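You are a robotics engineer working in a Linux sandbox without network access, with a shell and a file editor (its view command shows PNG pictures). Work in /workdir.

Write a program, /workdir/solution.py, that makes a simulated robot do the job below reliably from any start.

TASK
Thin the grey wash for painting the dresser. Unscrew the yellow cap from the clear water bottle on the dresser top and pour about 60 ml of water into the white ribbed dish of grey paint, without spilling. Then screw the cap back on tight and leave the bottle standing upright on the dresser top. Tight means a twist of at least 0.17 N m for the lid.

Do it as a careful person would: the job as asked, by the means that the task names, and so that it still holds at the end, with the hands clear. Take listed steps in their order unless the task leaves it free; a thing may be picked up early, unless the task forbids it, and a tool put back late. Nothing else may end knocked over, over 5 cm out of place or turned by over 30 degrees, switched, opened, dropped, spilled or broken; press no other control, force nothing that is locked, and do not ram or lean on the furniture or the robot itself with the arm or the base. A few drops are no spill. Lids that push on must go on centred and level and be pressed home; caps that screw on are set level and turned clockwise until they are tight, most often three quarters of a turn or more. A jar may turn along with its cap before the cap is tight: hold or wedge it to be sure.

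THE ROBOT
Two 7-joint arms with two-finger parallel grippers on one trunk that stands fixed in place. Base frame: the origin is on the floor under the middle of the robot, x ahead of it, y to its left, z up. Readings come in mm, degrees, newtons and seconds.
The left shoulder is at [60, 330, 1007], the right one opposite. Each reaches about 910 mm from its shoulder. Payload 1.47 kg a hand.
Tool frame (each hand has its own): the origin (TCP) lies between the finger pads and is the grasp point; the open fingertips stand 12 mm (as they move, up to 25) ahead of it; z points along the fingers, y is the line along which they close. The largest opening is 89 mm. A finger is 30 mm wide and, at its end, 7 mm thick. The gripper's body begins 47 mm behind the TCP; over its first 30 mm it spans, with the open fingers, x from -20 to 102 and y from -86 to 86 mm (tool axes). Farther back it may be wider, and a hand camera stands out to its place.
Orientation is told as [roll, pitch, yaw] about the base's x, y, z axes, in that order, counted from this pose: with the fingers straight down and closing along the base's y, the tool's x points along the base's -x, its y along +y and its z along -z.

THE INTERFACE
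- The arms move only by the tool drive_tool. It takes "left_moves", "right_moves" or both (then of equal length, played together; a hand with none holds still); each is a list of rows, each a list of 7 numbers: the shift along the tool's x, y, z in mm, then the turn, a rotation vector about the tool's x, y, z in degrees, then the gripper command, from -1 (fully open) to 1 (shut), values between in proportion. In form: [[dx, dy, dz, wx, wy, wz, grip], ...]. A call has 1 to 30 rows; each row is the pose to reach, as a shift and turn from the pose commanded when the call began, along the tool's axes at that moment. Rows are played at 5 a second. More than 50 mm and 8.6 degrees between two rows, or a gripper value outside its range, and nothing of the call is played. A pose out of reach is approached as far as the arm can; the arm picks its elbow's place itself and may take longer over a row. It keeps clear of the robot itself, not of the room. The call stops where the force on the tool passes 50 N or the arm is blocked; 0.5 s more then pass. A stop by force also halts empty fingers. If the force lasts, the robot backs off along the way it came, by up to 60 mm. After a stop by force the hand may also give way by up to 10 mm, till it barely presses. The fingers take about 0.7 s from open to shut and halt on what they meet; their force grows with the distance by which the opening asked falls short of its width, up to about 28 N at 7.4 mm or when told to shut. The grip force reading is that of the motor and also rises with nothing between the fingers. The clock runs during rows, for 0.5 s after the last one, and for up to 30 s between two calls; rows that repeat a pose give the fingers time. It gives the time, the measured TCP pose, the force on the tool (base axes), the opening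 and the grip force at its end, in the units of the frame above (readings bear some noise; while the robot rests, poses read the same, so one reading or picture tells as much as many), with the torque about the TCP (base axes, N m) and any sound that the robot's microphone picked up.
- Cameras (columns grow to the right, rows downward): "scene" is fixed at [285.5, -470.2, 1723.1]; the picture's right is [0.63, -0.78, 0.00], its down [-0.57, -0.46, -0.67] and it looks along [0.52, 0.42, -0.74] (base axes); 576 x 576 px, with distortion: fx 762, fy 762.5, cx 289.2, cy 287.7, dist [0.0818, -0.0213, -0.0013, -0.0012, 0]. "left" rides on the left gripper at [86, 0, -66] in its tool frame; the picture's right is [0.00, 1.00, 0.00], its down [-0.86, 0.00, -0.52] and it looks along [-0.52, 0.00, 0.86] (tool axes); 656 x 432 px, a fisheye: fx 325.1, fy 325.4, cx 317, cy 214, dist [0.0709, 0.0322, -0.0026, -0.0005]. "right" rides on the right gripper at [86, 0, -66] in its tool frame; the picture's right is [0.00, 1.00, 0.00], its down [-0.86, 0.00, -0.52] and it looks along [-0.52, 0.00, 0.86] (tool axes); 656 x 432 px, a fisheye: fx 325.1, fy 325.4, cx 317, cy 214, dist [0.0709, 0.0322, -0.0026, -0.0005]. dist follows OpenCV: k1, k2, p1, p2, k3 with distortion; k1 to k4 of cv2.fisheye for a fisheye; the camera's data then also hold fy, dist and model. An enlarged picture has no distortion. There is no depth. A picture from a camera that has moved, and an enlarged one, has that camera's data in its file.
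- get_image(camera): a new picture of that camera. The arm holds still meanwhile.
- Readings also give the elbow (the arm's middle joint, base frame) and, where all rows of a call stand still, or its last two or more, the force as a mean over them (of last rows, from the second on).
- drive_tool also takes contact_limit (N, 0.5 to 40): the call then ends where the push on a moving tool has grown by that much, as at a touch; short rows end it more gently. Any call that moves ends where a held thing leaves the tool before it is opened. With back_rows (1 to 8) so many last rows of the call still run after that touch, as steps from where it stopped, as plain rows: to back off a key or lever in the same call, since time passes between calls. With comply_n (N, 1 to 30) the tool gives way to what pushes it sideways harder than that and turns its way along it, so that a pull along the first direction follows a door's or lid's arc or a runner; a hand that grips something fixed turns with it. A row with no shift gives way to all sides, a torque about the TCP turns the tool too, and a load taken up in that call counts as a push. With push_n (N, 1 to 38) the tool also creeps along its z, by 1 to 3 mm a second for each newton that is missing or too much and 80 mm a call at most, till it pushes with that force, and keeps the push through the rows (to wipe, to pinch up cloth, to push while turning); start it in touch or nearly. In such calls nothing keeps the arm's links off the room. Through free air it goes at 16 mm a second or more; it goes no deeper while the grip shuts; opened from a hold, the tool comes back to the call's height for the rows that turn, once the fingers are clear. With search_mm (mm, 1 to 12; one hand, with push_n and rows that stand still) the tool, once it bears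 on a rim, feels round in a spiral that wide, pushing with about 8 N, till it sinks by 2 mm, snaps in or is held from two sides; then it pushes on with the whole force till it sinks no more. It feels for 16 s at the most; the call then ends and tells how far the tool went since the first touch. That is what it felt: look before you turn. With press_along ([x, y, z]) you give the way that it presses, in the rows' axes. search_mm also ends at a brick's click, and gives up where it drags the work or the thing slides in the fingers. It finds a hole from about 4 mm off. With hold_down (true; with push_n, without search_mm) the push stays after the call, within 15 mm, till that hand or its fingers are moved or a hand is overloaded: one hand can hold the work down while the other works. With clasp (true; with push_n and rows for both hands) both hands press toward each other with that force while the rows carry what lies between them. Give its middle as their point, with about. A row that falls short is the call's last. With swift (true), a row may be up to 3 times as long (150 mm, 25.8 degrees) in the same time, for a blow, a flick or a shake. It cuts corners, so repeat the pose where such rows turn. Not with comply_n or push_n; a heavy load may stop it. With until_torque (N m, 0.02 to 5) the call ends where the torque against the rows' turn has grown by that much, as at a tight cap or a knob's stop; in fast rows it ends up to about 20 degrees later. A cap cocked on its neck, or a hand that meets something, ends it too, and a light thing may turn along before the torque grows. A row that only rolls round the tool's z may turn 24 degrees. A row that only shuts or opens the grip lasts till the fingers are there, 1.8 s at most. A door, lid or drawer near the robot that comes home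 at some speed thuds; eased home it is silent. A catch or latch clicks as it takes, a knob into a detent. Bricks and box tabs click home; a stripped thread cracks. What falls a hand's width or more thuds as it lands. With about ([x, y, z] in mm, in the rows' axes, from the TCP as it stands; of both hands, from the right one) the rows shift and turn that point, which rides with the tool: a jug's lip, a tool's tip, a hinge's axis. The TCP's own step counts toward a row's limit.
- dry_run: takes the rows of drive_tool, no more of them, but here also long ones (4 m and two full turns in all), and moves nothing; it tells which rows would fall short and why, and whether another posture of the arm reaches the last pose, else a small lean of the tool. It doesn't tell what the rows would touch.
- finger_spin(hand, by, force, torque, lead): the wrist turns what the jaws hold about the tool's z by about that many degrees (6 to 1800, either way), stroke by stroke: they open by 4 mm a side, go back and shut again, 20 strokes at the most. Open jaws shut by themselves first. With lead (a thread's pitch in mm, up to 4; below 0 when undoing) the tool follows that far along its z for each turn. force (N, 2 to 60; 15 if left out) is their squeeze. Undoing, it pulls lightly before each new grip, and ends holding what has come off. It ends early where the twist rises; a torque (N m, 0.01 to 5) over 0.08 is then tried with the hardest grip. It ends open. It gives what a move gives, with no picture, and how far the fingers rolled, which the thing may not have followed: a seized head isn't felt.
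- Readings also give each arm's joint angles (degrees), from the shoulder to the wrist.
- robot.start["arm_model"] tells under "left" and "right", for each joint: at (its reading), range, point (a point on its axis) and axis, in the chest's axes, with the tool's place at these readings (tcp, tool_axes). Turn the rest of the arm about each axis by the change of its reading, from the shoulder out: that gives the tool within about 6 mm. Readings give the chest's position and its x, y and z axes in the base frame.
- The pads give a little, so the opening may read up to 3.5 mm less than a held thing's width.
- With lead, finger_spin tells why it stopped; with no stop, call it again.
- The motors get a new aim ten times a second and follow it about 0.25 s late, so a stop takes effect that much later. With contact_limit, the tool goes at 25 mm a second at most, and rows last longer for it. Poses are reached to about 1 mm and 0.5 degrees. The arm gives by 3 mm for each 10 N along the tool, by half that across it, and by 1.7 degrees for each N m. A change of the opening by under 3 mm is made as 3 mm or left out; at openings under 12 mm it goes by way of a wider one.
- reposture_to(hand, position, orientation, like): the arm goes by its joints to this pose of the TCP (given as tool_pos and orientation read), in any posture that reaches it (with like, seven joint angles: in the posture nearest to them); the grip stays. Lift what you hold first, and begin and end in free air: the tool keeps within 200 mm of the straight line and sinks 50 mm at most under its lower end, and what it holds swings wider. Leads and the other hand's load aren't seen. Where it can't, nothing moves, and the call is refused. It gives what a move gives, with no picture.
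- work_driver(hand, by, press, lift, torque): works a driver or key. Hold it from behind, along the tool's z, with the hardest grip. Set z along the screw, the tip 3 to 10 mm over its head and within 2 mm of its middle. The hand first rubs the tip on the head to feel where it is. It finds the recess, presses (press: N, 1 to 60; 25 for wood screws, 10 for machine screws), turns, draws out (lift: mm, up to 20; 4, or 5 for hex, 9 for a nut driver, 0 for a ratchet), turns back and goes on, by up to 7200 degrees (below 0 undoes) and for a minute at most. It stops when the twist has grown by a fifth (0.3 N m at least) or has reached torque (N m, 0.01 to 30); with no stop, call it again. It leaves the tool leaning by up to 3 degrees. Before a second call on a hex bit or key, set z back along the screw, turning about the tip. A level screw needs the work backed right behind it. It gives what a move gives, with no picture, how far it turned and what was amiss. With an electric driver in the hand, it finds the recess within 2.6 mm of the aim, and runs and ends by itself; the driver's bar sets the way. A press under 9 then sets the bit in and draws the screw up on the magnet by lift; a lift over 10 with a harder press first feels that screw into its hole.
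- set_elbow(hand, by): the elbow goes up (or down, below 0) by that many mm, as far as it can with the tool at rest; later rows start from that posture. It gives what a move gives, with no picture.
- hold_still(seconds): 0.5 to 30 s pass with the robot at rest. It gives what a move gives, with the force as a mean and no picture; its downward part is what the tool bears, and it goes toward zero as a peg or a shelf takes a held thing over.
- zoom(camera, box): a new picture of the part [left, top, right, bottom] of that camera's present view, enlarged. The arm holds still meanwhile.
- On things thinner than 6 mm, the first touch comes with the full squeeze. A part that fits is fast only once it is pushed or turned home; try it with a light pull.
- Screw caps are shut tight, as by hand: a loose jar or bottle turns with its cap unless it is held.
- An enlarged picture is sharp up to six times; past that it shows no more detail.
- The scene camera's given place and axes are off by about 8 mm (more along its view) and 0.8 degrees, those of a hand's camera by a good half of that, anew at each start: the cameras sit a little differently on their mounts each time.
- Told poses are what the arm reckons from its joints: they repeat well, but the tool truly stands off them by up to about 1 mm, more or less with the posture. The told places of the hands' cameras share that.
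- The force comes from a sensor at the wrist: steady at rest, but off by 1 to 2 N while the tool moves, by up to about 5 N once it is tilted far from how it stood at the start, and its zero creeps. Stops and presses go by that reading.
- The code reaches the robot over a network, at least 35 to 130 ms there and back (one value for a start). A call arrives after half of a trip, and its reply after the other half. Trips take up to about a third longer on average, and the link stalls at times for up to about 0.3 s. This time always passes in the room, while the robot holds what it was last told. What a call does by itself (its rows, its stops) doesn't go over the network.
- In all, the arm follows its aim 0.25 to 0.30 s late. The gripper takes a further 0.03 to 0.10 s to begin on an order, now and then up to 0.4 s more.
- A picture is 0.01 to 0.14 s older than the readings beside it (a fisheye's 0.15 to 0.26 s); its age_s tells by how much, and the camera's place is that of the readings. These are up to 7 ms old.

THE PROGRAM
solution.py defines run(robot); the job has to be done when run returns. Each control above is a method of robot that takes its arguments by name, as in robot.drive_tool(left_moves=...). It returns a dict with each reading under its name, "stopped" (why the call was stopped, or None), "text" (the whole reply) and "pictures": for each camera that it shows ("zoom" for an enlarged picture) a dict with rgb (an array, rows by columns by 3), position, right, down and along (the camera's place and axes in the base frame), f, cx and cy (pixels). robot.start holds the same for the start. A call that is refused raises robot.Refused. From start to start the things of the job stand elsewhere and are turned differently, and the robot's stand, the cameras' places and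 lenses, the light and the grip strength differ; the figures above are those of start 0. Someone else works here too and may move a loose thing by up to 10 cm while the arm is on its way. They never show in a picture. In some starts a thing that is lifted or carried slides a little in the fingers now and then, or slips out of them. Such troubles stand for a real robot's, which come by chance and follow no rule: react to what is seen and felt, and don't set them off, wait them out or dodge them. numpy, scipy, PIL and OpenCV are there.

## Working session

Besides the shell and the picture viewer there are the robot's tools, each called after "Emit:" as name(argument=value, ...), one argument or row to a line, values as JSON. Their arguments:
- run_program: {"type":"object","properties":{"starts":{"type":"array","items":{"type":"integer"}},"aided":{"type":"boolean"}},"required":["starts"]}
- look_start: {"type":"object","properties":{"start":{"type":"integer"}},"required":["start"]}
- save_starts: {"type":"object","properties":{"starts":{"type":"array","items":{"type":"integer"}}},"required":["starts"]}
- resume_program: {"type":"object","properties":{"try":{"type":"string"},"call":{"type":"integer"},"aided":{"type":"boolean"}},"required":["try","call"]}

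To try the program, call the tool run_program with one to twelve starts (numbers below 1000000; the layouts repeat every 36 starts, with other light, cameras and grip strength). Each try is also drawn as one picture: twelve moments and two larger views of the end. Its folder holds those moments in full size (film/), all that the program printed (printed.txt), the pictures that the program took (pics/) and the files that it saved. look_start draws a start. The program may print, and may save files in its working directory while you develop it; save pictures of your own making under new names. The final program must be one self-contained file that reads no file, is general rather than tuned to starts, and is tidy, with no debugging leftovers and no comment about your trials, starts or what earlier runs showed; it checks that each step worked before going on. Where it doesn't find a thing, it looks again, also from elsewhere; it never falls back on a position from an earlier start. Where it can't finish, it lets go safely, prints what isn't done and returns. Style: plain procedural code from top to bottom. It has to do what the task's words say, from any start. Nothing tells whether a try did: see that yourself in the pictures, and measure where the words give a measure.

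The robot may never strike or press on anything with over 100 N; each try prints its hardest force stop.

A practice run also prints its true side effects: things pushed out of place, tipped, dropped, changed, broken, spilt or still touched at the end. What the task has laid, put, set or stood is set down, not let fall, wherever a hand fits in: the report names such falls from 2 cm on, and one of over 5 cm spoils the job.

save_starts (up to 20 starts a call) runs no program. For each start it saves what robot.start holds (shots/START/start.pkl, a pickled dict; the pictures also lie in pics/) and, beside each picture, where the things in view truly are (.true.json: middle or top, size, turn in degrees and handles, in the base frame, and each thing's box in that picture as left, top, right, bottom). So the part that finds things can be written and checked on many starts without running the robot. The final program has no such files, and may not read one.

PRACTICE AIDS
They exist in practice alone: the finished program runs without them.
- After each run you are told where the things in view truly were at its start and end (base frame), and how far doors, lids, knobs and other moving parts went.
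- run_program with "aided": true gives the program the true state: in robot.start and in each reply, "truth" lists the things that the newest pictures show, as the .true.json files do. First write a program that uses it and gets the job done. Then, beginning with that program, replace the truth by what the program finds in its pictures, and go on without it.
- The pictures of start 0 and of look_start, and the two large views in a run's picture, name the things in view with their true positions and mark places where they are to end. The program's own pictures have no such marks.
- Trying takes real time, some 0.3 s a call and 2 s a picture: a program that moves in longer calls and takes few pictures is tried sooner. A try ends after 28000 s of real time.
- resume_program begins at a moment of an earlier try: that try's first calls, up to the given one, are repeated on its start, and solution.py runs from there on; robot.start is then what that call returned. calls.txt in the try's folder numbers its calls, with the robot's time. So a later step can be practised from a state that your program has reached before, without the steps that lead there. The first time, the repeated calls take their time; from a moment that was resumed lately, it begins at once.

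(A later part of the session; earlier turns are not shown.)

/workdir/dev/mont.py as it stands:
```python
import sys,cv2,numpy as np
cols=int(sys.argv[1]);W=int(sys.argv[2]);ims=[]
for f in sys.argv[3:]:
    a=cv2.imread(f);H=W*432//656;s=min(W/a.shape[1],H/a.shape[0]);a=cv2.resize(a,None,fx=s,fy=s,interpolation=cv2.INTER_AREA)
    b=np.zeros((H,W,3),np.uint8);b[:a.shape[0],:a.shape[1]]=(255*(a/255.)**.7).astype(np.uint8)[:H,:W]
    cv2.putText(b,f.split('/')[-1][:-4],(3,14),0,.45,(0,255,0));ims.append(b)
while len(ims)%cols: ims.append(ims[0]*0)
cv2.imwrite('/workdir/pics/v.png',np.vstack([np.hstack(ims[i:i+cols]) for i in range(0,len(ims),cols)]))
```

```bash
cd /workdir/dev; cat p3_see.py
```

```text
# ---------------------------------------------------------------- pictures

def picture(camera):
    return job.robot.get_image(camera=camera)["pictures"][camera]


def camera_axes(view):
    return np.array([view["right"], view["down"], view["along"]], float)


def distort(view, x, y):
    """Lens model: from the ideal picture plane (for a fisheye, angles) to the real one."""
    k = view.get("dist")
    r2 = x * x + y * y
    if view.get("model") == "fisheye":
        gain = 1 + r2 * (k[0] + r2 * (k[1] + r2 * (k[2] + r2 * k[3])))
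        return x * gain, y * gain
    if k is None:
        return x, y
    r2 = np.minimum(r2, 1.5)
    gain = 1 + r2 * (k[0] + r2 * (k[1] + r2 * k[4]))
    return (x * gain + 2 * k[2] * x * y + k[3] * (r2 + 2 * x * x),
            y * gain + k[2] * (r2 + 2 * y * y) + 2 * k[3] * x * y)


def project(view, points):
    x, y, z = np.moveaxis((np.asarray(points, float) - view["position"]) @ camera_axes(view).T, -1, 0)
    if view.get("model") == "fisheye":
        off = np.hypot(x, y) + 1e-9
        scale = np.minimum(np.arctan2(off, z), 1.6) / off
    else:
        scale = 1 / np.maximum(z, 1e-3)
    x, y = distort(view, x * scale, y * scale)
    return np.stack([view["f"] * x + view["cx"], view.get("fy", view["f"]) * y + view["cy"]], -1)


def rays(view, pixels):
    pixels = np.asarray(pixels, float)
    u = (pixels[..., 0] - view["cx"]) / view["f"]
    v = (pixels[..., 1] - view["cy"]) / view.get("fy", view["f"])
    x, y = u, v
    for _ in range(15):
        du, dv = distort(view, x, y)
        x, y = x + 0.8 * (u - du), y + 0.8 * (v - dv)
    off = np.hypot(x, y) + 1e-9
    z = off / np.tan(off) if view.get("model") == "fisheye" else np.ones_like(x)
    ray = np.stack([x, y, z], -1) @ camera_axes(view)
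    return ray / np.linalg.norm(ray, axis=-1, keepdims=True)


def sample(view, image, points):
    """The image's values at these points in space; nan outside the picture."""
    pixels = np.clip(project(view, points), -1e4, 1e4).astype(np.float32)
    flat = pixels.reshape(-1, pixels.shape[-2], 2)
    values = cv2.remap(image.astype(np.float32), flat[..., 0], flat[..., 1], cv2.INTER_LINEAR,
                       borderMode=cv2.BORDER_CONSTANT, borderValue=(np.nan,) * 4)
    return values.reshape(pixels.shape[:-1] + image.shape[2:])


def circle(radius, height, count=48):
    angles = np.linspace(0, 2 * np.pi, count, endpoint=False)
    return np.stack([radius * np.cos(angles), radius * np.sin(angles), np.full(count, float(height))], -1)


def outline(*circles):
    return np.vstack([circle(radius, height) for radius, height in circles])


CAP_SHAPE = outline((13.6, 6.5), (15.2, 4.9), (15.2, -6.5))
RING_SHAPE = outline((15.3, 2.0), (15.3, -2.0))
CAPPED_SHAPE = np.vstack([CAP_SHAPE, RING_SHAPE + (RING_MIDDLE - CAP_MIDDLE) * UP])


def yellow_blobs(view):
    """Outlines (as pixels) of the strongly yellow patches in a picture, with their glossy parts."""
    red, green, blue = np.moveaxis(cv2.GaussianBlur(view["rgb"].astype(np.float32), (0, 0), 0.8), -1, 0)
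    strength = np.minimum(red, green) - blue
    hue = (green - blue) / np.maximum(red - blue, 1)
    purity = np.where((strength > 18) & (red > 0.92 * green), strength / np.maximum(red, 1), 0)
    labels, _ = ndimage.label(ndimage.binary_dilation(purity > 0.4, iterations=2))
    blobs = []
    for index, box in enumerate(ndimage.find_objects(labels), 1):
        box = tuple(slice(max(0, part.start - 14), part.stop + 14) for part in box)
        core = (labels[box] == index) & (purity[box] > 0.4)
        if core.sum() < 12:
            continue
        best = core & (strength[box] >= 0.6 * np.percentile(strength[box][core], 80))
        unlike = abs(hue[box] - np.median(hue[box][best]))
        share = strength[box] / np.median(strength[box][best])
        alike = (core & (unlike < 0.07) & (share > 0.36)) | ((purity[box] > 0.22) & (unlike < 0.14) & (share > 0.55))
        pieces, _ = ndimage.label(ndimage.binary_opening(alike, np.ones((2, 2))))
        own = np.isin(pieces, pieces[best]) & (pieces > 0)
        if own.sum() < 12:
            continue
        near = cv2.dilate(own.astype(np.uint8), np.ones((3, 3), np.uint8), iterations=2)
        peak = ndimage.maximum_filter(np.where(own, strength[box], 0), 7)
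        share = np.where(near, strength[box] / np.maximum(peak, 1), 0)
        fine = cv2.resize(share.astype(np.float32), None, fx=4, fy=4, interpolation=cv2.INTER_LINEAR) > 0.5
        hull = cv2.convexHull(np.argwhere(fine)[:, ::-1].astype(np.int32))[:, 0]
        pixels = (hull + 0.5) / 4 - 0.5 + [box[1].start, box[0].start]
        cut = pixels.min() < 1.5 or (pixels.max(0) > np.array(red.shape[::-1]) - 2.5).any()
        blobs.append(SimpleNamespace(pixels=pixels, middle=(pixels.min(0) + pixels.max(0)) / 2, cut=cut,
                                     area=fine.sum() / 16, filled=fine.sum() / max(1, cv2.contourArea(hull))))
    return blobs


def fit_outline(view, blob, shape, height=None, upper_half=False):
    """Where a convex shape must be to show as this blob, at a given height or at any.

    Returns the place and the mean misfit of the two outlines in mm.
    """
    eye = np.array(view["position"], float)
    ahead = rays(view, blob.middle)
    across = np.cross(ahead, view["down"])
    across /= np.linalg.norm(across)
    angles = np.linspace(0, 2 * np.pi, 32, endpoint=False)
    ways = np.outer(np.cos(angles), across) + np.outer(np.sin(angles), np.cross(ahead, across))
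    if upper_half:
        ways = ways[ways @ view["down"] < 0.1]

    def extent(vectors):
        return ((vectors @ ways.T) / np.maximum(vectors @ ahead, 1e-3)[:, None]).max(0)

    seen = extent(rays(view, blob.pixels))
    if height is None:
        distance = extent(shape + 200 * ahead).mean() * 200 / seen.mean()
    else:
        distance = float(np.clip((height - eye[2]) / min(ahead[2], -0.02), 30, 5000))
    guess = eye + distance * ahead

    def place(values):
        return values if height is None else np.append(values, height)

    values = guess if height is None else guess[:2]
    for loss in ("soft_l1", "cauchy"):
        fit = least_squares(lambda trial: (extent(shape + place(trial) - eye) - seen) * distance, values,
                            loss=loss, f_scale=0.25, max_nfev=30)
        values = fit.x
    return place(values), float(np.abs(fit.fun).mean())


def over_dresser(place):
    return 380 < place[0] < 1000 and abs(place[1]) < 650


def find_bottle(views):
    """The yellow cap on its bottle, where at least two cameras agree on it; else None."""
    found = []
    for number, view in enumerate(views):
        for blob in yellow_blobs(view):
            if blob.filled < 0.7 or blob.cut:
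                continue
            place, misfit = fit_outline(view, blob, CAPPED_SHAPE, job.top + CAP_MIDDLE)
            if over_dresser(place) and misfit < 4.5:
                found.append((number, place, place - view["position"]))
    best = None
    for _, place, _ in found:
        weight, total, seen_by = np.zeros((3, 3)), np.zeros(3), set()
        for number, other, sight in found:
            distance = np.linalg.norm(sight)
            sideways = np.eye(3) - np.outer(sight, sight) / distance ** 2
            if number not in seen_by and np.linalg.norm(sideways @ (other - place)) < 18 + 0.025 * distance:
                seen_by.add(number)
                weight += sideways / (distance + 300) ** 2
                total += sideways @ other / (distance + 300) ** 2
        if len(seen_by) >= 2 and (best is None or len(seen_by) > best[0]):
            best = len(seen_by), np.linalg.solve(weight[:2, :2], total[:2] - weight[:2, 2] * place[2])
    return None if best is None else best[1]


def robot_mask(view):
    """The pixels that the white arms may cover."""
    height, width = view["rgb"].shape[:2]
    sights = rays(view, np.stack(np.meshgrid(np.arange(1.5, width, 4), np.arange(1.5, height, 4)), -1))
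    covered = np.zeros(sights.shape[:2], bool)
    for hand in HANDS:
        (position, axes), elbow = pose_of(hand), reading(hand, "elbow")
        wrist = position - HAND_LENGTH * axes[:, 2]
        arm = np.vstack([np.linspace(wrist + 55 * UP, elbow, 6), np.linspace(elbow, job.shoulder[hand], 5)])
        centres = np.vstack([position + HAND_BALLS[6:, :3] @ axes.T, arm]) - view["position"]
        for centre, radius in zip(centres, np.r_[HAND_BALLS[6:, 3] + 14, np.full(len(arm), 95)]):
            distance = np.linalg.norm(centre)
            if distance > 150:
                covered |= sights @ centre > np.sqrt(distance ** 2 - radius ** 2)
    return cv2.resize(covered.astype(np.uint8), (width, height), interpolation=cv2.INTER_NEAREST) > 0


def dish_match(view, xs, ys):
    """For a grid of places, how much the picture looks like a pale dish on dark wood there."""
    grey = cv2.GaussianBlur(view["rgb"].min(2).astype(np.float32), (0, 0), 0.7)
    bright = np.where(robot_mask(view), np.nan, np.log(grey + 8))
    grid = np.stack(np.meshgrid(xs, ys, [job.top], indexing="ij"), -1)[:, :, 0]
    facing = np.arctan2(view["position"][1] - grid[..., 1], view["position"][0] - grid[..., 0])

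    def at(radius, height, angle):
        angle = facing + np.radians(angle)
        offset = np.stack([radius * np.cos(angle), radius * np.sin(angle), np.full_like(angle, height)], -1)
        return sample(view, bright, grid + offset)

    steps = [at(43, 48, angle) - at(58, 50, angle) for angle in range(105, 256, 25)]
    steps += [at(45, 8, angle) - at(57, 0, angle) for angle in range(-75, 76, 25)]
    steps += [at(44, height, angle) - at(58, height, angle) for angle in (-90, 90) for height in (20, 40)]
    seen = np.isfinite(steps).sum(0)
    return np.nansum(np.clip(steps, -0.3, 0.8), 0) / np.maximum(0.85 * seen + 0.15 * len(steps), 10) / 0.8


def find_dish(views, near=None, reach=130):
    """The dish, from as many views as show it; else None."""
    if near is None:
        xs, ys = np.arange(job.front + 20, job.front + DRESSER_DEPTH, 4.0), np.arange(-500, 550, 4.0)
    else:
        xs, ys = (np.arange(middle - reach, middle + reach, 3.0) for middle in near[:2])
    matches = [dish_match(view, xs, ys) for view in views]
    total = sum(ndimage.maximum_filter(np.maximum(match, 0) ** 3, 5) for match in matches)
    i, j = np.unravel_index(np.argmax(ndimage.gaussian_filter(total, 1)), total.shape)
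    window = np.s_[max(0, i - 6):i + 7, max(0, j - 6):j + 7]
    places, weights = [], []
    for view, match in zip(views, matches):
        part = match[window]
        if part.max() > 0.68:
            share = np.maximum(part - 0.9 * part.max(), 0)
            places.append([share.sum(1) @ xs[window[0]], share.sum(0) @ ys[window[1]]] / share.sum())
            weights.append(part.max() ** 4 / np.linalg.norm(above(places[-1], 0) - view["position"]) ** 2)
    return np.average(places, 0, weights) if places else None


def map_dresser(views):
    """Find the front edge of the dresser top, and which parts of the top are bare wood."""
    xs, ys = np.arange(340, 1060, 4.0), np.arange(-600, 700, 4.0)
    grid = np.stack(np.meshgrid(xs, ys, [job.top], indexing="ij"), -1)[:, :, 0]
    tops = [np.log(sample(view, cv2.GaussianBlur(view["rgb"].astype(np.float32), (0, 0), 1), grid) + 6)
            for view in views]
    with warnings.catch_warnings():
        warnings.simplefilter("ignore")
        across = np.nanmean([np.nanmedian(top[:, (ys > -300) & (ys < 400)], 1) for top in tops], 0)
    rise = np.nan_to_num(np.roll(across, -2, 0) - np.roll(across, 2, 0))
    back = xs[np.argmax(np.where((xs > 780) & (xs < 1040), rise.mean(1), 0))]
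    job.front = xs[np.argmax(np.where(abs(xs - back + DRESSER_DEPTH) < 45, rise[:, 0] - 1.3 * rise[:, 1], -9))]
    on_top = ((xs > job.front + 6) & (xs < back - 10))[:, None] & np.ones(len(ys), bool)
    bare = np.zeros(on_top.shape, bool)
    for top in tops:
        light, redness = top[..., 1], ndimage.gaussian_filter(top[..., 0] - top[..., 1], 1)
        usual = on_top & (abs(ys - 50) < 350) & np.isfinite(redness)
        bare |= (light < np.median(light[usual]) + 0.55) & (redness > np.percentile(redness[usual], 25) - 0.1)
    things = ndimage.binary_opening(on_top & ~bare, iterations=1)
    job.map = SimpleNamespace(x=xs[0], y=ys[0], cell=4.0, things=things, grid=grid)


def mark_clutter():
    """Take the bottle and the dish off the map, and note where the things at the dresser's ends begin."""
    x, y = job.map.grid[..., 0], job.map.grid[..., 1]
    from_bottle, from_dish = (np.hypot(x - place[0], y - place[1]) for place in (job.bottle, job.dish))
    things = job.map.things & (from_bottle > BOTTLE_RADIUS + 15) & (from_dish > DISH_RADIUS + 15)
    job.map.free = job.map.cell * ndimage.distance_transform_edt(~things)
    at_left = things & (x > job.front + 260) & (y > 280) & (from_bottle > 110) & (from_dish > 110)
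    job.left_end = np.percentile(y[at_left], 2) - 40 if at_left.sum() > 30 else 360.0
    job.left_end = max(job.left_end, job.bottle[1] + 70)
    job.right_end = min(-280.0, job.dish[1] - 65, job.bottle[1] - 90)


def find_yellow(view, shape, near, reach, height=None, upper_half=False):
    """The place of a yellow part of this shape, within reach of where it is expected; else None."""
    fits = [fit_outline(view, blob, shape, height, upper_half) for blob in yellow_blobs(view)
            if not blob.cut and blob.area > 40]
    #D note("yellow", [(p - near, round(m, 2)) for p, m in fits if np.linalg.norm(p - near) < 2 * reach])
    fits = [(misfit, place) for place, misfit in fits if misfit < 2.0 and np.linalg.norm(place - near) < reach]
    return min(fits, key=lambda fit: fit[0])[1] if fits else None


def arc(view, centre, angles):
    """Level unit vectors round the dish, counted from the side that is farthest from the camera."""
    away = centre - view["position"]
    angles = np.arctan2(away[1], away[0]) + np.radians(angles)
    return np.stack([np.cos(angles), np.sin(angles), 0 * angles], -1)


def fit_rim(view, centre, spans=(14, 5, 3)):
    """The middle of the dish's rim, from its far edge against the wood; None if that doesn't show."""
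    bright = np.log(cv2.GaussianBlur(view["rgb"].min(2).astype(np.float32), (0, 0), 0.8) + 8)
    eye = np.array(view["position"], float)
    for span in spans:
        radii = DISH_RADIUS + np.arange(-span, span + 0.1, 0.25)
        points = centre + radii[None, :, None] * arc(view, centre, np.arange(-110, 111, 3))[:, None]
        values = sample(view, bright, points)
        drop = np.nan_to_num(values[:, :-4] - values[:, 4:])
        edge = drop.max(1) > 0.12
        if edge.sum() < 20:
            return None
        sights = points[np.arange(len(points)), drop.argmax(1) + 2][edge] - eye

        def misfit(middle):
            on_rim = eye + sights * (middle[2] - eye[2]) / sights[:, 2:] - middle
            return np.append(np.hypot(on_rim[:, 0], on_rim[:, 1]) - DISH_RADIUS,
                             0.03 * (middle[2] - job.top - DISH_HEIGHT))

        fit = least_squares(misfit, centre, loss="cauchy", f_scale=0.4)
        centre = fit.x
    return centre if (np.abs(fit.fun) < 0.5).sum() > 20 else None


WALL_DEPTHS = np.arange(8.0, 40.0, 0.2)


def wall_strip(view, rim):
    """The far inner wall of the dish, unrolled: log colour by depth under the rim and by angle."""
    points = rim + DISH_INNER_RADIUS * arc(view, rim, np.arange(-70, 70.1, 0.5)) - WALL_DEPTHS[:, None, None] * UP
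    return np.log(sample(view, view["rgb"], points) + 4)


def level_depth(strip, deepest):
    """How far under the rim the liquid stands.

    Running water shows as a step to a darker, bluer wall; wash at rest lies in a dark line of shadow.
    """
    strip = ndimage.gaussian_filter1d(strip[:, np.isfinite(strip).all((0, 2))], 3, axis=1)
    allowed = (WALL_DEPTHS > 14) & (WALL_DEPTHS < deepest)
    drop = np.median(ndimage.gaussian_filter1d(strip @ [-2.0, -0.3, 1.3], 2.5, axis=0, order=1), 1) * allowed
    edge = WALL_DEPTHS[drop.argmax()]
    bright = np.median(strip.mean(2) - strip[20:60].mean((0, 2)), 1)
    bend = ndimage.gaussian_filter1d(bright, 6, order=2, mode="nearest")
    bend *= allowed & (WALL_DEPTHS > edge - 1) & (WALL_DEPTHS < edge + 4.5)
    line_depth = WALL_DEPTHS[bend.argmax()]
    lighter = np.interp(line_depth + 3.5, WALL_DEPTHS, bright) - np.interp(line_depth, WALL_DEPTHS, bright)
    score = bend if lighter > 0.07 else drop
    near = abs(WALL_DEPTHS - WALL_DEPTHS[score.argmax()]) < 1.5
    #D job.strength = edge, line_depth, lighter, drop.max() / 0.2
    depth = np.average(WALL_DEPTHS[near], weights=np.maximum(score[near] - 0.6 * score.max(), 1e-12))
    return float(depth - SHADOW_DEPTH * (score is bend))
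```

```bash
cd /workdir/dev; cat p4_job.py
```

```text
# ---------------------------------------------------------------- taking the bottle

def stage_pose(hand):
    return np.array([430.0, SIDE[hand] * 150, 1240.0]), level_axes(-SIDE[hand] * 55)


def change_posture(hand, pose):
    reposture(hand, *pose, posture(hand, [pose]).joints[0])


def survey():
    """Look over the dresser from above, from further places if need be, until bottle and dish are found."""
    for x, y, pitch in ((380, 170, -18), (440, 300, -12), (470, 130, 0)):
        poses = {hand: (np.array([x, SIDE[hand] * y, 1310.0]), axes_of([0, pitch, 0])) for hand in HANDS}
        for hand in HANDS:
            if job.aim[hand][1][2, 2] > -0.5:
                change_posture(hand, poses[hand])
        if follow({hand: line(job.aim[hand], poses[hand], step=40) for hand in HANDS}):
            raise Trouble("the hands were stopped on their way to look")
        views = [picture(camera) for camera in (*HANDS, "scene")]
        if x == 380:
            map_dresser(views[:2])
        job.bottle, job.dish = find_bottle(views), find_dish(views[:2])
        if job.bottle is not None and job.dish is not None:
            mark_clutter()
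            return
    raise Trouble("the bottle or the dish is not to be seen")


def withdraw(hand):
    """Take the open hand away from the bottle: back, up, and home."""
    position, axes = job.aim[hand]
    behind = min(0.0, float((job.bottle - position[:2]) @ axes[:2, 2]) - APPROACH[0][1])
    if position[2] < job.top + GRIP_HEIGHT + APPROACH[0][0] - 5:
        go(hand, above(position + 0.5 * behind * axes[:, 2], max(position[2] - job.top, GRIP_HEIGHT + 15)), step=20)
        go(hand, above(position + behind * axes[:, 2], GRIP_HEIGHT + 45))
        go(hand, above(job.aim[hand][0], GRIP_HEIGHT + APPROACH[0][0]))
    go(hand, *stage_pose(hand), step=40)


def find_neck(lift):
    """The bottle's place, from the holder's view of its cap, or of the ring on the open neck."""
    shape, height = (CAPPED_SHAPE, CAP_MIDDLE) if job.capped else (RING_SHAPE, RING_MIDDLE)
    expected = above(job.bottle, height)
    seen = find_yellow(picture(job.holder), shape, expected, 45, expected[2] if lift > 100 else None)
    return None if seen is None or abs(seen[2] - expected[2]) > 15 else seen[:2]


def close_on_bottle(heading):
    """From just over the grip, come down and shut: first loosely, so that the bottle finds the middle."""
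    hand = job.holder
    go(hand, *side_pose(job.bottle, heading, back=1.5), step=15)
    for opening in (66, 0, 70, 0):
        set_grip(hand, grip_for(opening))
    job.slid = 0.0
    return 56 < reading(hand, "width") < 65


def approach(heading):
    """Bring the open fingers round the bottle, looking at every stage. False if it has been moved."""
    hand, planned = job.holder, job.bottle
    change_posture(hand, stage_pose(hand))
    for lift, back in APPROACH:
        go(hand, *side_pose(job.bottle, heading, lift, back), step=40 if back > 100 else 20)
        seen = find_neck(lift)
        if seen is None or flat_distance(seen, planned) > 40:
            return False
        shift, job.bottle = flat_distance(seen, job.bottle), seen
        if shift > 8:
            go(hand, *side_pose(job.bottle, heading, lift, back), step=15)
    return True


def take_bottle():
    for _ in range(5):
        survey()
        plans = {hand: plan_job(hand) for hand in HANDS}
        able = [hand for hand in HANDS if plans[hand]]
        if not able:
            raise Trouble("neither hand can reach both the bottle and the dish")
        hand = min(able, key=lambda name: plans[name].cost)
        job.holder, job.capper, job.plan = hand, OTHER[hand], plans[hand]
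        #D note("plan", hand, job.front, job.bottle, job.dish, job.plan)
        if approach(job.plan.grasp) and close_on_bottle(job.plan.grasp):
            return
        print("The bottle is not where it was; looking again.")
        set_grip(hand, OPEN)
        withdraw(hand)
    raise Trouble("the bottle could not be gripped")


def grip_afresh():
    """Let the bottle stand by itself, look where it is, and grip it at the proper height."""
    hand = job.holder
    position, axes = job.aim[hand]
    heading = heading_of(axes)
    for opening in (66, 89):
        set_grip(hand, grip_for(opening))
    job.bottle = position[:2]
    for back in (0, 70):
        go(hand, *side_pose(job.bottle, heading, APPROACH[-1][0], back), step=15)
        seen = find_neck(0)
        if seen is not None:
            job.bottle = seen
            go(hand, *side_pose(job.bottle, heading, APPROACH[-1][0], back), step=15)
            go(hand, *side_pose(job.bottle, heading, APPROACH[-1][0]), step=15)
            if close_on_bottle(heading):
                return
            set_grip(hand, OPEN)
    raise Trouble("the bottle no longer stands between the fingers")


def set_down():
    """Lower the upright bottle until the dresser takes it, and grip it afresh."""
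    hand = job.holder
    position = job.aim[hand][0]
    for _ in range(3):
        load = load_on(hand)
        move(hand, above(position, GRIP_HEIGHT - 5), step=3, contact_limit=3.0)
        #D note("down at", job.aim[hand][0][2] - job.top - GRIP_HEIGHT, reading(hand, "width"), load)
        if load_on(hand) < load - 1.0 or job.aim[hand][0][2] < job.top + GRIP_HEIGHT + 3:
            break
    grip_afresh()


def carry(end):
    """Carry the upright bottle, low over the dresser, to above a pose. If it slides down, grip it afresh."""
    hand = job.holder
    for _ in range(8):
        free, lift, poses = plan_carry(hand, job.aim[hand], end)
        #D note("carry", round(free), lift, len(poses))
        stopped = follow({hand: line(job.aim[hand], poses[0], step=8)})
        load = load_on(hand)
        if not stopped and load > 1.0:
            stopped = follow({hand: poses[1:]}, contact_limit=2.5)
        borne = load > 1.0 and load_on(hand) > load - 1.2
        width = reading(hand, "width")
        #D note("  carried", bool(stopped), load, borne, width)
        if borne and width > 56 and not stopped:
            return
        if borne and width > 56:
            continue
        print("The bottle has slid in the fingers.")
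        if bare_within(job.aim[hand][0]) < BOTTLE_RADIUS and width > 40:
            job.slid += 15
        elif borne:
            set_down()
        else:
            grip_afresh()
    raise Trouble("the bottle could not be carried")


def check_dish(cameras):
    """Look whether the dish still stands where it did, and find it again if not. True if it was moved."""
    views = []
    for camera in cameras:
        views.append(picture(camera))
        if find_dish(views[-1:], job.dish, 14) is not None:
            return False
    place = find_dish(views, job.dish)
    #D note("dish now", place, "was", job.dish)
    if place is None or flat_distance(place, job.dish) < 18:
        return False
    job.dish = place
    return True


def bring_to_work():
    """Stand the bottle where the other hand can reach its cap."""
    hand = job.holder
    if check_dish([job.capper, "scene"]):
        mark_clutter()
        job.plan = plan_job(hand) or job.plan
    if flat_distance(job.plan.place, job.bottle) > 20 or abs(job.plan.heading - job.plan.grasp) > 1:
        carry(side_pose(job.plan.place, job.plan.heading))
        set_down()
    job.work = job.aim[hand]


# ---------------------------------------------------------------- the cap

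def fly(place, spin):
    """Take the upright capper straight to a place and a wrist angle."""
    hand = job.capper
    start, first = job.aim[hand][0], spin_of(hand)
    count = int(1 + max(np.linalg.norm(place - start) / 25, abs(spin - first) / 7.5))
    points = np.linspace(start, place, count + 1)[1:]
    spins = np.linspace(first, spin, count + 1)[1:]
    for part in np.array_split(np.arange(count), 1 + int(abs(spin - first) / 160)):
        travel(hand, [cap_pose(hand, points[k], points[k, 2] - job.top, spins[k]) for k in part])


def cap_in_hand(view):
    """Where the capper's camera sees the cap that it holds, in the tool's axes; else None."""
    position, axes = pose_of(job.capper)
    cap = find_yellow(view, CAP_SHAPE, position + 4 * axes[:, 2], 28, upper_half=True)
    return None if cap is None else axes.T @ (cap - position)


def centre_over(spins):
    """Find the bottle's axis from above. Two views from opposite sides cancel the camera's offset."""
    hand = job.capper
    shape, height = (CAPPED_SHAPE, CAP_MIDDLE) if job.capped else (RING_SHAPE, RING_MIDDLE)
    expected = above(job.bottle, height)
    for rise in (0, 14):
        places, views = [], []
        for spin in spins:
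            fly(above(job.bottle, HOVER + rise), spin)
            wait(0.5)
            views.append(picture(hand))
            places.append(find_yellow(views[-1], shape, expected, 25, expected[2], upper_half=not job.capped))
        if all(place is not None for place in places) and flat_distance(*places) < 24:
            job.neck = np.mean(places, 0)[:2]
            #D note("neck", job.neck, "half", (places[0] - places[1]) / 2, "from tcp", job.neck - job.bottle)
            return views[-1]
    raise Trouble("the neck of the bottle is not to be seen")


def holds_cap():
    return 26 < reading(job.capper, "width") < 35


def spin_cap(degrees, **options):
    job.reply = job.robot.finger_spin(hand=job.capper, by=degrees, force=25,
                                      lead=float(np.sign(degrees)) * THREAD_LEAD, **options)
    resync(job.capper)
    position, axes = job.aim[job.capper]
    job.aim[job.capper] = position, down_axes(bearing((0, 0), -axes[:, 0]))
    #D note("spun", degrees, job.aim[job.capper][0][2] - job.tight_height, state(job.capper), tail())
    return job.reply["stopped"] or ""


def unscrew():
    """Turn the gripped cap until it comes off, and lift it clear."""
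    hand = job.capper
    for _ in range(3):
        spin_cap(-900)
        set_grip(hand, SHUT)
        if not holds_cap():
            raise Trouble("the cap is not between the fingers")
        if not move(hand, above(job.neck, CAP_MIDDLE + 30), step=4, contact_limit=6.0) and holds_cap():
            job.capped = False
            go(hand, above(job.neck, HOVER))
            return
    raise Trouble("the cap does not come off")


def uncap():
    hand = job.capper
    change_posture(hand, cap_pose(hand, (400, SIDE[hand] * 200), 380, -55))
    set_grip(hand, grip_for(50))
    centre_over((-55, 125))
    settle(hand, above(job.neck, HOVER), job.aim[hand][1])
    if move(hand, above(job.neck, CAP_MIDDLE + 4), step=10, contact_limit=8.0):
        raise Trouble("the fingers met the cap on their way down")
    set_grip(hand, SHUT)
    if not holds_cap():
        raise Trouble("the cap is not between the fingers")
    job.tight_height = pose_of(hand)[0][2]
    unscrew()
    job.cap_seen = cap_in_hand(picture(hand))
    #D note("cap seen", job.cap_seen)


def set_cap_on():
    """Lower the cap onto the neck, allowing for any slide in the fingers. True if it went down to its thread."""
    hand = job.capper
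    seen = cap_in_hand(centre_over((30, -150)))
    if not holds_cap():
        raise Trouble("the cap has slipped out of the fingers")
    slide = np.zeros(3) if seen is None or job.cap_seen is None else (seen - job.cap_seen) * [1, 0, 1]
    #D note("cap slide", slide)
    slide *= np.linalg.norm(slide) > 1.2
    axes = job.aim[hand][1]
    tight = np.append(job.neck, job.tight_height) - axes @ slide
    settle(hand, tight + 26 * UP, axes)
    touched = move(hand, tight - 6 * UP, step=2, contact_limit=3.0)
    short = job.aim[hand][0][2] - tight[2]
    #D note("touch", bool(touched), short, state(hand))
    if short > 7:
        go(hand, above(job.aim[hand][0], HOVER), step=15)
        return False
    if slide.any() or short < 1:
        set_grip(hand, grip_for(50))
        settle(hand, np.append(job.neck, job.tight_height + 3), axes)
        set_grip(hand, SHUT)
    return True


def recap():
    hand = job.capper
    for _ in range(4):
        if not set_cap_on():
            continue
        for _ in range(2):
            stopped = spin_cap(720, torque=TIGHT_NM)
            if stopped:
                break
        if "torque" in stopped and abs(job.aim[hand][0][2] - job.tight_height) < 1.8:
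            job.capped = True
            set_grip(hand, grip_for(55))
            go(hand, above(job.neck, HOVER), step=15)
            return
        print("The cap did not run down its thread; setting it on again.")
        set_grip(hand, SHUT)
        unscrew()
        job.cap_seen = cap_in_hand(picture(hand))
    raise Trouble("the cap could not be screwed on")


# ---------------------------------------------------------------- pouring

def lip_in_hand(view):
    """The pouring lip in the tool's axes, from where the holder's camera sees the yellow ring on the neck."""
    position, axes = pose_of(job.holder)
    expected = position + (RING_MIDDLE - GRIP_HEIGHT) * axes[:, 0]
    ring = find_yellow(view, RING_SHAPE @ axes[:, [1, 2, 0]].T, expected, 40)
    if ring is None:
        return None
    return axes.T @ (ring - position) + [BOTTLE_HEIGHT - RING_MIDDLE, -SIDE[job.holder] * MOUTH_RADIUS, 0]


def watch_bottle():
    """Take the holder's picture, and follow the bottle if it has slid in the fingers."""
    view = picture(job.holder)
    lip = lip_in_hand(view)
    if lip is not None and (abs(lip - job.lip) > [2.5, 4, 6]).any():
        #D note("SLID", lip - job.seated_lip)
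        job.lip, job.slid = lip, max(0.0, job.seated_lip[0] - lip[0])
    return view


def tilt_to(tilt, rate=4.0):
    """Turn the bottle to a tilt, by this many degrees a row."""
    hand = job.holder
    count = int(max(1, np.ceil(abs(tilt - job.tilt) / rate)))
    poses = [job.aim[hand]]
    for angle in np.linspace(job.tilt, tilt, count + 1)[1:]:
        poses += line(poses[-1], pour_pose(hand, job.plan.pour, angle, job.lip), step=25, swing=8.2)
    job.tilt = tilt
    travel(hand, poses[1:])


def read_level(deepest=37.0):
    """The depth of the liquid under the rim; None if the dish is not under the lip."""
    view = watch_bottle()
    rim = fit_rim(view, job.rim, (6, 3))
    if rim is None:
        return None
    job.rim = rim
    depth = level_depth(wall_strip(view, rim), deepest)
    #D note("T", round(job.tilt, 2), round(depth, 2), "%.2f %.2f" % job.strength[2:], rim, job.reply.get(job.holder + "_mean force", reading(job.holder, "force"))[2])
    return depth


def still_level():
    """The level at rest, always from the same pose, so that two readings differ only by the rise."""
    tilt_to(CHECK_TILT)
    wait(3.0)
    return read_level()


def reach_dish():
    """Bring the open bottle to the dish and tilt it part way. False if the dish is no longer there."""
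    hand = job.holder
    start = pour_pose(hand, job.plan.pour, 0)
    path = plan_carry(hand, job.work, start)[2][::2]
    fly(*plan_parking(job.capper, path + [pour_pose(hand, job.plan.pour, tilt) for tilt in range(0, 100, 12)]))
    if check_dish([job.capper, "scene"]):
        return False
    job.seated_lip = job.lip = lip_in_hand(picture(hand))
    if job.lip is None:
        raise Trouble("the neck of the bottle is not to be seen")
    carry(start)
    watch_bottle()
    if check_dish([job.capper, "scene"]):
        return False
    tilt_to(45)
    view = watch_bottle()
    place = find_dish([view], job.dish, 110)
    rim = fit_rim(view, above(job.dish if place is None else place, DISH_HEIGHT))
    #D note("dish", job.dish, place, rim, state(hand))
    if rim is None:
        return False
    moved = flat_distance(rim, job.dish)
    job.dish, job.rim = rim[:2], rim
    return moved < 30


def run_water(wanted, tilt, step):
    """Tilt on from this angle until water runs, keep up a thin stream, and cut it off at the wanted ml.

    Returns the steepest tilt.
    """
    tilt_to(tilt)
    dry, amounts, times, loads = [], [], [], []
    deepest = 37.0
    while job.tilt < 100:
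        times.append(job.reply["clock"])
        loads.append(-reading(job.holder, "force")[2])
        depth = read_level(deepest)
        if depth is None or (len(loads) > 8 and np.median(loads[:-3][-12:]) - np.mean(loads[-3:]) > 0.9):
            break
        amounts.append(ML_PER_MM * (np.percentile(dry[-6:], 65) - depth) if dry else 0.0)
        if amounts[-1] < 7 and max(amounts[-4:]) < 18:
            dry.append(depth)
            deepest = np.median(dry[-6:]) + 2.5
            tilt_to(job.tilt + step)
            continue
        if min(amounts[-2:]) > 12:
            deepest = depth + 2.5
        rate = max(0.5, (amounts[-1] - amounts[-3:][0]) / (times[-1] - times[-3:][0]))
        left = (wanted - amounts[-1]) / rate - STOP_LAG
        #D note("   poured", round(amounts[-1], 1), "rate", round(rate, 1), "left", round(left, 2))
        if left < 0.7:
            time.sleep(max(0.0, left))
            break
        if rate < 4.5 and wanted - amounts[-1] > 6:
            tilt_to(job.tilt + 0.6)
        else:
            wait(0.5)
    steepest = job.tilt
    tilt_to(max(CHECK_TILT, job.tilt - 14), rate=7.0)
    return steepest


def put_back():
    """Right the bottle and stand it at the work place again."""
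    if job.tilt:
        tilt_to(0)
        watch_bottle()
    if job.aim[job.holder][0][2] > job.top + GRIP_HEIGHT + 3:
        carry(job.work)
        set_down()


def pour():
    for _ in range(4):
        if reach_dish():
            break
        print("The dish is not where it was; looking again.")
        put_back()
        check_dish([job.capper, "scene"])
        mark_clutter()
        plan = plan_pour(job.holder)
        if not plan:
            raise Trouble("the dish is out of reach")
        job.plan.pour = plan[2]
    else:
        raise Trouble("the dish is not to be found")
    before = still_level()
    job.poured, tilt, step = 0.0, CHECK_TILT + 8, 1.2
    for _ in range(3):
        tilt, step = run_water(WANTED_ML - job.poured, tilt, step) - 4, 0.5
        #D wait(3); read_level()
        job.poured = (before - still_level()) * ML_PER_MM
        #D note("POURED", round(job.poured, 1))
        if job.poured > WANTED_ML - 7:
            break
    put_back()


# ---------------------------------------------------------------- the job

def run(robot):
    job.robot, job.reply, job.top = robot, robot.start, DRESSER_HEIGHT
    job.capped, job.slid, job.tilt = True, 0.0, 0.0
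    #D debug_start(robot)
    job.aim = {hand: pose_of(hand) for hand in HANDS}
    job.grip = {hand: OPEN for hand in HANDS}
    chest = np.array(robot.start["chest position"], float)
    job.shoulder = {hand: chest + [60, SIDE[hand] * 330, 0] for hand in HANDS}
    take_bottle()
    bring_to_work()
    uncap()
    pour()
    recap()
    fly(above((400, SIDE[job.capper] * 220), 380), spin_of(job.capper))
    set_grip(job.holder, OPEN)
    withdraw(job.holder)
```

```bash
cd /workdir/dev; cat lg.py vp.py off.py; ls ../runs | tail -30; python lg.py 015 | head -150
```

```text
import sys,glob,re
# compact log view: lg.py RUNPREFIX [all]
for d in sorted(glob.glob(f'/workdir/runs/{sys.argv[1]}*')):
    print('==',d.split('/')[-1]);T=[];full=len(sys.argv)>2
    for l in open(d+'/log.txt'):
        l=l.rstrip()
        if l.startswith('   pic') or ' yellow ' in l: continue
        m=re.match(r'\[([\d.]+)\] T ([\d.]+) ([\d.]+) ([-\d.]+) ([-\d.]+)',l)
        if m: T.append(f'{float(m[2]):.1f}:{float(m[3]):.1f}'+('s' if float(m[4])>.07 else ''));continue
        if 'poured ' in l: continue
        if T: print('   ',' '.join(T[:2]+[".."]+T[-4:] if len(T)>7 else T));T=[]
        if not full and re.search(r'changed by as much|come off its|STOP.*twist at the wrist rose|cap gripped|\] (undone|neck|carry|spun -|cap seen)|carried False \S+ True|dish now None|down at -?[01]\.|\] dish \[',l): continue
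        l=re.sub(r' (p|o|F|T|q)\[[^\]]*\]','',l) if not full and 'EXC' not in l and not re.search(r'\] (left|right) ',l) else l
        l=l.replace('fingers rolled: ','').replace('stopped: ','').replace('namespace','').replace('array','').replace('np.float64','').replace('the twist at the wrist rose to the torque asked for','tight')
        print(re.sub(r'(\.\d\d)\d+',r'\1',l)[:230])
# vp.py COLS W run:call ...
exec(open('/workdir/dev/off.py').read())
fs=[run_pics(a.split(':')[0])[int(a.split(':')[1])]+'.png' for a in sys.argv[3:]]
os.system(f'python /workdir/dev/mont.py {sys.argv[1]} {sys.argv[2]} '+' '.join(fs))
import sys,pickle,json,glob
from cam import load,look
src=''.join(open(f'/workdir/dev/{p}.py').read() for p in ['p1_move','p2_plan','p3_see','p4_job'] if glob.glob(f'/workdir/dev/{p}.py'))
exec(src.replace('#D job.','job.'))
np.set_printoptions(precision=1,suppress=True,linewidth=200)
job.top=863.;job.slid=0
def pic(path):
    v=json.load(open(path+'.json'));v['rgb']=cv2.imread(path+'.png')[:,:,::-1].copy();return v
def show(ims,name='v',g=0.7):
    W=max(i.shape[1] for i in ims);out=[]
    for i in ims:
        i=np.nan_to_num(i)
        if i.ndim==2:i=np.dstack([i]*3)
        out.append(np.pad((255*np.clip(i/255.,0,1)**g).astype(np.uint8),((0,3),(0,W-i.shape[1]),(0,0))))
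    cv2.imwrite(f'/workdir/pics/{name}.png',np.vstack(out)[:,:,::-1])
import re,os
def pour_pics(run):
    """(tilt, clock, path, rim) of the pour pictures in a run's log"""
    out=[];last=None;files=[f[:-4] for f in sorted(glob.glob(f'/workdir/runs/{run}/pics/*.png')) if '/000_' not in f]
    for l in open(f'/workdir/runs/{run}/log.txt'):
        m=re.match(r'   pic (\d+) (\w+)',l)
        if m: last=files.pop(0)
        m=re.match(r'\[([\d.]+)\] T ([\d.]+) .*\[(.*)\]',l)
        if m: rim=np.array(m[3].split(),float);out.append((float(m[2]),float(m[1]),last,rim))
        m=re.match(r'\[([\d.]+)\] end',l)
        if m: out.append((0,float(m[1]),last,rim))
    return out
def run_pics(run):
    """call number -> picture path"""
    files=[f[:-4] for f in sorted(glob.glob(f'/workdir/runs/{run}/pics/*.png')) if '/000_' not in f]
    return dict(zip([int(m[1]) for m in (re.match(r'   pic (\d+)',l) for l in open(f'/workdir/runs/{run}/log.txt')) if m],files))
011_start60
011_start61
011_start62
011_start63
011_start64
011_start65
011_start66
011_start67
011_start68
011_start69
011_start70
011_start71
012_start23
012_start28
013_start23
013_start28
014_start0
014_start2
014_start28
014_start34
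014_start4
014_start5
015_start1
015_start3
015_start4
015_start5
015_start6
015_start7
015_start8
015_start9
== 015_start1
[1.2] plan left 508.0 [820.8 -17.4] [642.1  15.2] (cost=212.94, grasp=-50, pour=-55, place=([ 583., -120.]), heading=-70)
    56.0:30.0s 64.0:30.1s .. 82.6:22.1 82.6:20.9 68.6:20.3s 56.0:20.6s
[163.4] POURED 55.4
[203.6] cap slide [-1.7 -0.   1.6]
[209.5] touch True 1.78 w30.8
[235.2] spun 720 0.60 w46.0 261.0 | strokes: 3 | tight
== 015_start3
[1.2] plan left 464.0 [721.4 -73. ] [ 704.  -220.1] (cost=179.18, grasp=-55, pour=-60, place=([ 559., -200.]), heading=-70)
[25.1]   TRUE SLIDE 24 drive_tool water bottle [-9.5 -0.7 -1.   0. ] -> [-24.8   0.1  -1.    0. ] w 62.7 z 127
[28.2]   carried True 3.62 False 60.0
    56.0:30.6s 64.0:31.0s .. 70.0:30.9s 71.2:30.9s 72.4:30.5s 73.6:30.4s
[143.7] SLID [-2.9  1.1 -2.7]
    74.8:30.7s 76.0:30.7s .. 85.0:22.5 85.0:21.1 71.0:21.3s 56.0:21.8s
[170.2] POURED 51.9
    81.0:20.7s 81.5:20.9s .. 85.0:19.6s 85.5:18.8s 71.5:19.9s 56.0:20.4s
[191.6] POURED 60.0
[191.6]   TRUE SLIDE 172 drive_tool water bottle [-8.  -0.   0.5  0. ] -> [-10.9  -0.9  -0.8   1. ] w 58.9 z 146
[206.8] down at 2.0 58.9 3.27
[235.4] cap slide [-2.3  0.   3.8]
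[243.8] touch True 5.75 w30.8
[250.9]   TRUE SLIDE 213 finger_spin lid [ 3.2 -0.   1.1 15. ] -> [0.6 0.2 4.  0. ] w 47.9 z 204
[290.3] spun 720 0.20 w47.9 558.0 | strokes: 5 | tight
== 015_start4
[1.6] plan right 508.0 [558.6 106.5] [587.1 -24. ] (cost=(245.60), grasp=60, pour=60, place=([558.6, 106.5]), heading=60)
[60.3]   TRUE SLIDE 36 drive_tool lid [0.4 0.6 3.4 0. ] -> [0.6 0.5 1.  0. ] w 31.2 z 229
[73.5]   TRUE SLIDE 50 drive_tool water bottle [-8.5 -0.1  2.3  0. ] -> [-12.4  -0.5   1.3   0. ] w 58.8 z 129
[76.7] SLID [-3.5  0.5 -3. ]
    56.0:32.3s 64.0:31.7s .. 83.8:22.6 84.4:21.7 70.4:21.4s 56.0:22.0s
[116.0] POURED 60.8
[121.8]   TRUE SLIDE 115 drive_tool water bottle [-12.4  -0.5   1.3   0. ] -> [-14.6   0.1   1.1   2. ] w 58.8 z 129
[130.8] down at 7.0 58.8 2.27
[134.2] down at 7.0 58.8 1.54
[137.6] down at 7.0 58.8 1.55
[156.0]   TRUE SLIDE 140 drive_tool lid [0.6 0.5 1.  0. ] -> [ 1.  -0.3 -2.   0. ] w 30.8 z 253
[163.4] cap slide [-0.9 -0.  -2. ]
[171.6] touch True 0.36 w30.8
[178.4]   TRUE SLIDE 157 finger_spin lid [2.3 0.4 3.9 0. ] -> [-0.8  0.4  3.8  0. ] w 46.0 z 204
[196.5] spun 720 0.39 w46.0 261.0 | strokes: 3 | tight
== 015_start5
[1.3] plan left 452.0 [680.8 -65.4] [543.1 -19.9] (cost=(275.56), grasp=-55, pour=-65, place=([ 507., -180.]), heading=-70)
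    56.0:30.8s 64.0:30.6s .. 85.6:20.9 85.6:20.0 71.6:20.1s 56.0:20.7s
[157.0] POURED 59.4
[198.1] cap slide [-0.9  0.   1.2]
[205.9] touch True 8.55 w31.2
[221.9] cap slide [-1.8 -0.   2.7]
[229.7] touch True 7.01 w31.2
[245.6] cap slide [-1.5 -0.   2.1]
[253.3] touch True 7.88 w31.2
[269.2] cap slide [-1.5  0.   2.1]
[277.0] touch True 7.79 w31.2
[278.2] EXC Trouble('the cap could not be screwed on') ['recap']
[279.8] left p[ 509.2 -179.   973.3] o[-145.    89.7  -34.8] F[-0.8, 0.9, 0.4] T[0.04, 0.02, 0.06] w60.8 q[  25   24   16  116  142   53 -162]
[279.8] right p[ 509.9 -188.3 1116.1] o[  0.1   0.1 -11.9] F[0.4, -0.1, 0.5] T[0.01, 0.06, 0.01] w31.2 q[  12    0    6   93    0   88 -151]
== 015_start6
[2.0] plan left 460.0 [580.6 388.8] [536.1 154.8] (cost=338.52, grasp=-50, pour=-70, place=([535.,   0.]), heading=-60)
[20.8]   STOP 21 drive_tool stopped in row 10 (left hand): the held thing left the tool; the commanded pose is now the measured one
[20.8]   TRUE SLIDE 21 drive_tool water bottle [-8.7  0.4  7.8  0. ] -> [-76.7   0.6  12.7   0. ] w 33.9 z 184
[25.7]   carried True 3.54 True 33.9
[28.3] down at 67.70 33.9 3.54
[42.2]   TRUE SLIDE 38 drive_tool water bottle [-8.2 -0.1  7.8  0. ] -> [-24.2   0.4   8.9   0. ] w 58.8 z 188
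[69.2] down at 16.39 58.8 3.66
[131.8]   TRUE SLIDE 78 drive_tool lid [-1.1  0.8  3.9  0. ] -> [-2.   1.2  1.3  1. ] w 31.2 z 254
[136.1]   TRUE SLIDE 82 drive_tool water bottle [-8.6  0.2  8.3  0. ] -> [-20.6   0.5  11.6   1. ] w 59.1 z 125
[139.1]   TRUE SLIDE 84 drive_tool water bottle [-20.6   0.5  11.6   1. ] -> [-24.3   0.2  11.7   2. ] w 59.1 z 125
[147.6] SLID [-16.8  -0.9  -1.6]
[147.6]   TRUE SLIDE 88 drive_tool water bottle [-24.3   0.2  11.7   2. ] -> [-29.5  -0.8  12.6   0. ] w 59.1 z 130
[150.9] SLID [-22.   -0.3  -1.5]
    56.0:30.6s 64.0:30.4s .. 85.6:21.0 86.2:20.2 72.8:19.2s 56.0:19.8s
[191.6] POURED 63.6
[209.0] down at 21.5 59.1 2.84
[233.2] cap slide [-2.3  0.  -1.9]
[240.7] touch True 0.95 w31.2
[247.0]   TRUE SLIDE 189 finger_spin lid [1.4 0.2 4.1 0. ] -> [-1.2  0.3  3.9  0. ] w 47.1 z 204
[264.7] spun 720 0.0 w47.1 260.0 | strokes: 3 | tight
== 015_start7
[2.0] plan right 416.0 [500.9 381.9] [724.5  16.3] (cost=184.02, grasp=75, pour=50, place=([611., 120.]), heading=70)
[23.1]   TRUE SLIDE 21 drive_tool water bottle [-8.3 -0.4  1.   0. ] -> [-22.6  -0.5   2.    3. ] w 58.8 z 126
[26.0]   carried False -1.24 False 58.8
    56.0:31.4s 64.0:31.0s .. 71.2:30.3s 72.4:30.2s 73.6:30.1s 74.8:30.0s
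[139.8]   TRUE SLIDE 106 drive_tool water bottle [-8.8 -0.4  1.   1. ] -> [-12.5  -0.3  -0.4  -0. ] w 58.8 z 97
[140.7] SLID [-3.2  0.9 -4.2]
    76.0:30.0s 77.2:30.0s .. 85.0:22.4 85.6:20.9 71.6:21.8s 56.0:22.6s
[165.6] POURED 51.5
    81.6:21.6s 82.1:21.4s .. 85.1:21.4s 85.6:20.0s 71.6:21.2s 56.0:22.0s
[184.8] POURED 55.1
[196.8] down at 3.39 58.8 2.68
[220.8]   TRUE SLIDE 191 drive_tool lid [-1.1 -0.3  3.9  0. ] -> [-0.3  0.   0.3  0. ] w 30.8 z 253
[224.9] cap slide [-0.2 -0.  -3.2]
[232.6] touch True 3.24 w30.8
[257.8] spun 720 -0.5 w46.0 260.0 | strokes: 3 | tight
== 015_start8
[1.7] plan right 460.0 [584.8 188. ] [774.5 -50.1] (cost=147.81, grasp=70, pour=50, place=([584.8, 188. ]), heading=70)
    56.0:30.6s 64.0:30.5s .. 85.0:21.9 85.6:20.5 71.6:20.3s 56.0:20.7s
[126.5] POURED 58.1
[172.1] cap slide [-0.5  0.   0.3]
[179.7] touch True 2.20 w31.2
[197.6] spun 720 -0.79 w47.2 261.0 | strokes: 3 | tight
== 015_start9
[1.4] plan right 456.0 [707.6 136.7] [ 738.  -241.7] (cost=210.57, grasp=55, pour=50, place=([551.,   0.]), heading=70)
    56.0:30.2s 64.0:29.9s .. 85.0:22.8s 85.6:21.4s 71.6:20.9s 56.0:21.2s
[158.9] POURED 53.4
[206.3] cap slide [ 0.4 -0.  -0.2]
[215.0] touch True 2.79 w31.0
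[232.7] spun 720 -0.20 w45.7 260.0 | strokes: 3 | tight
```

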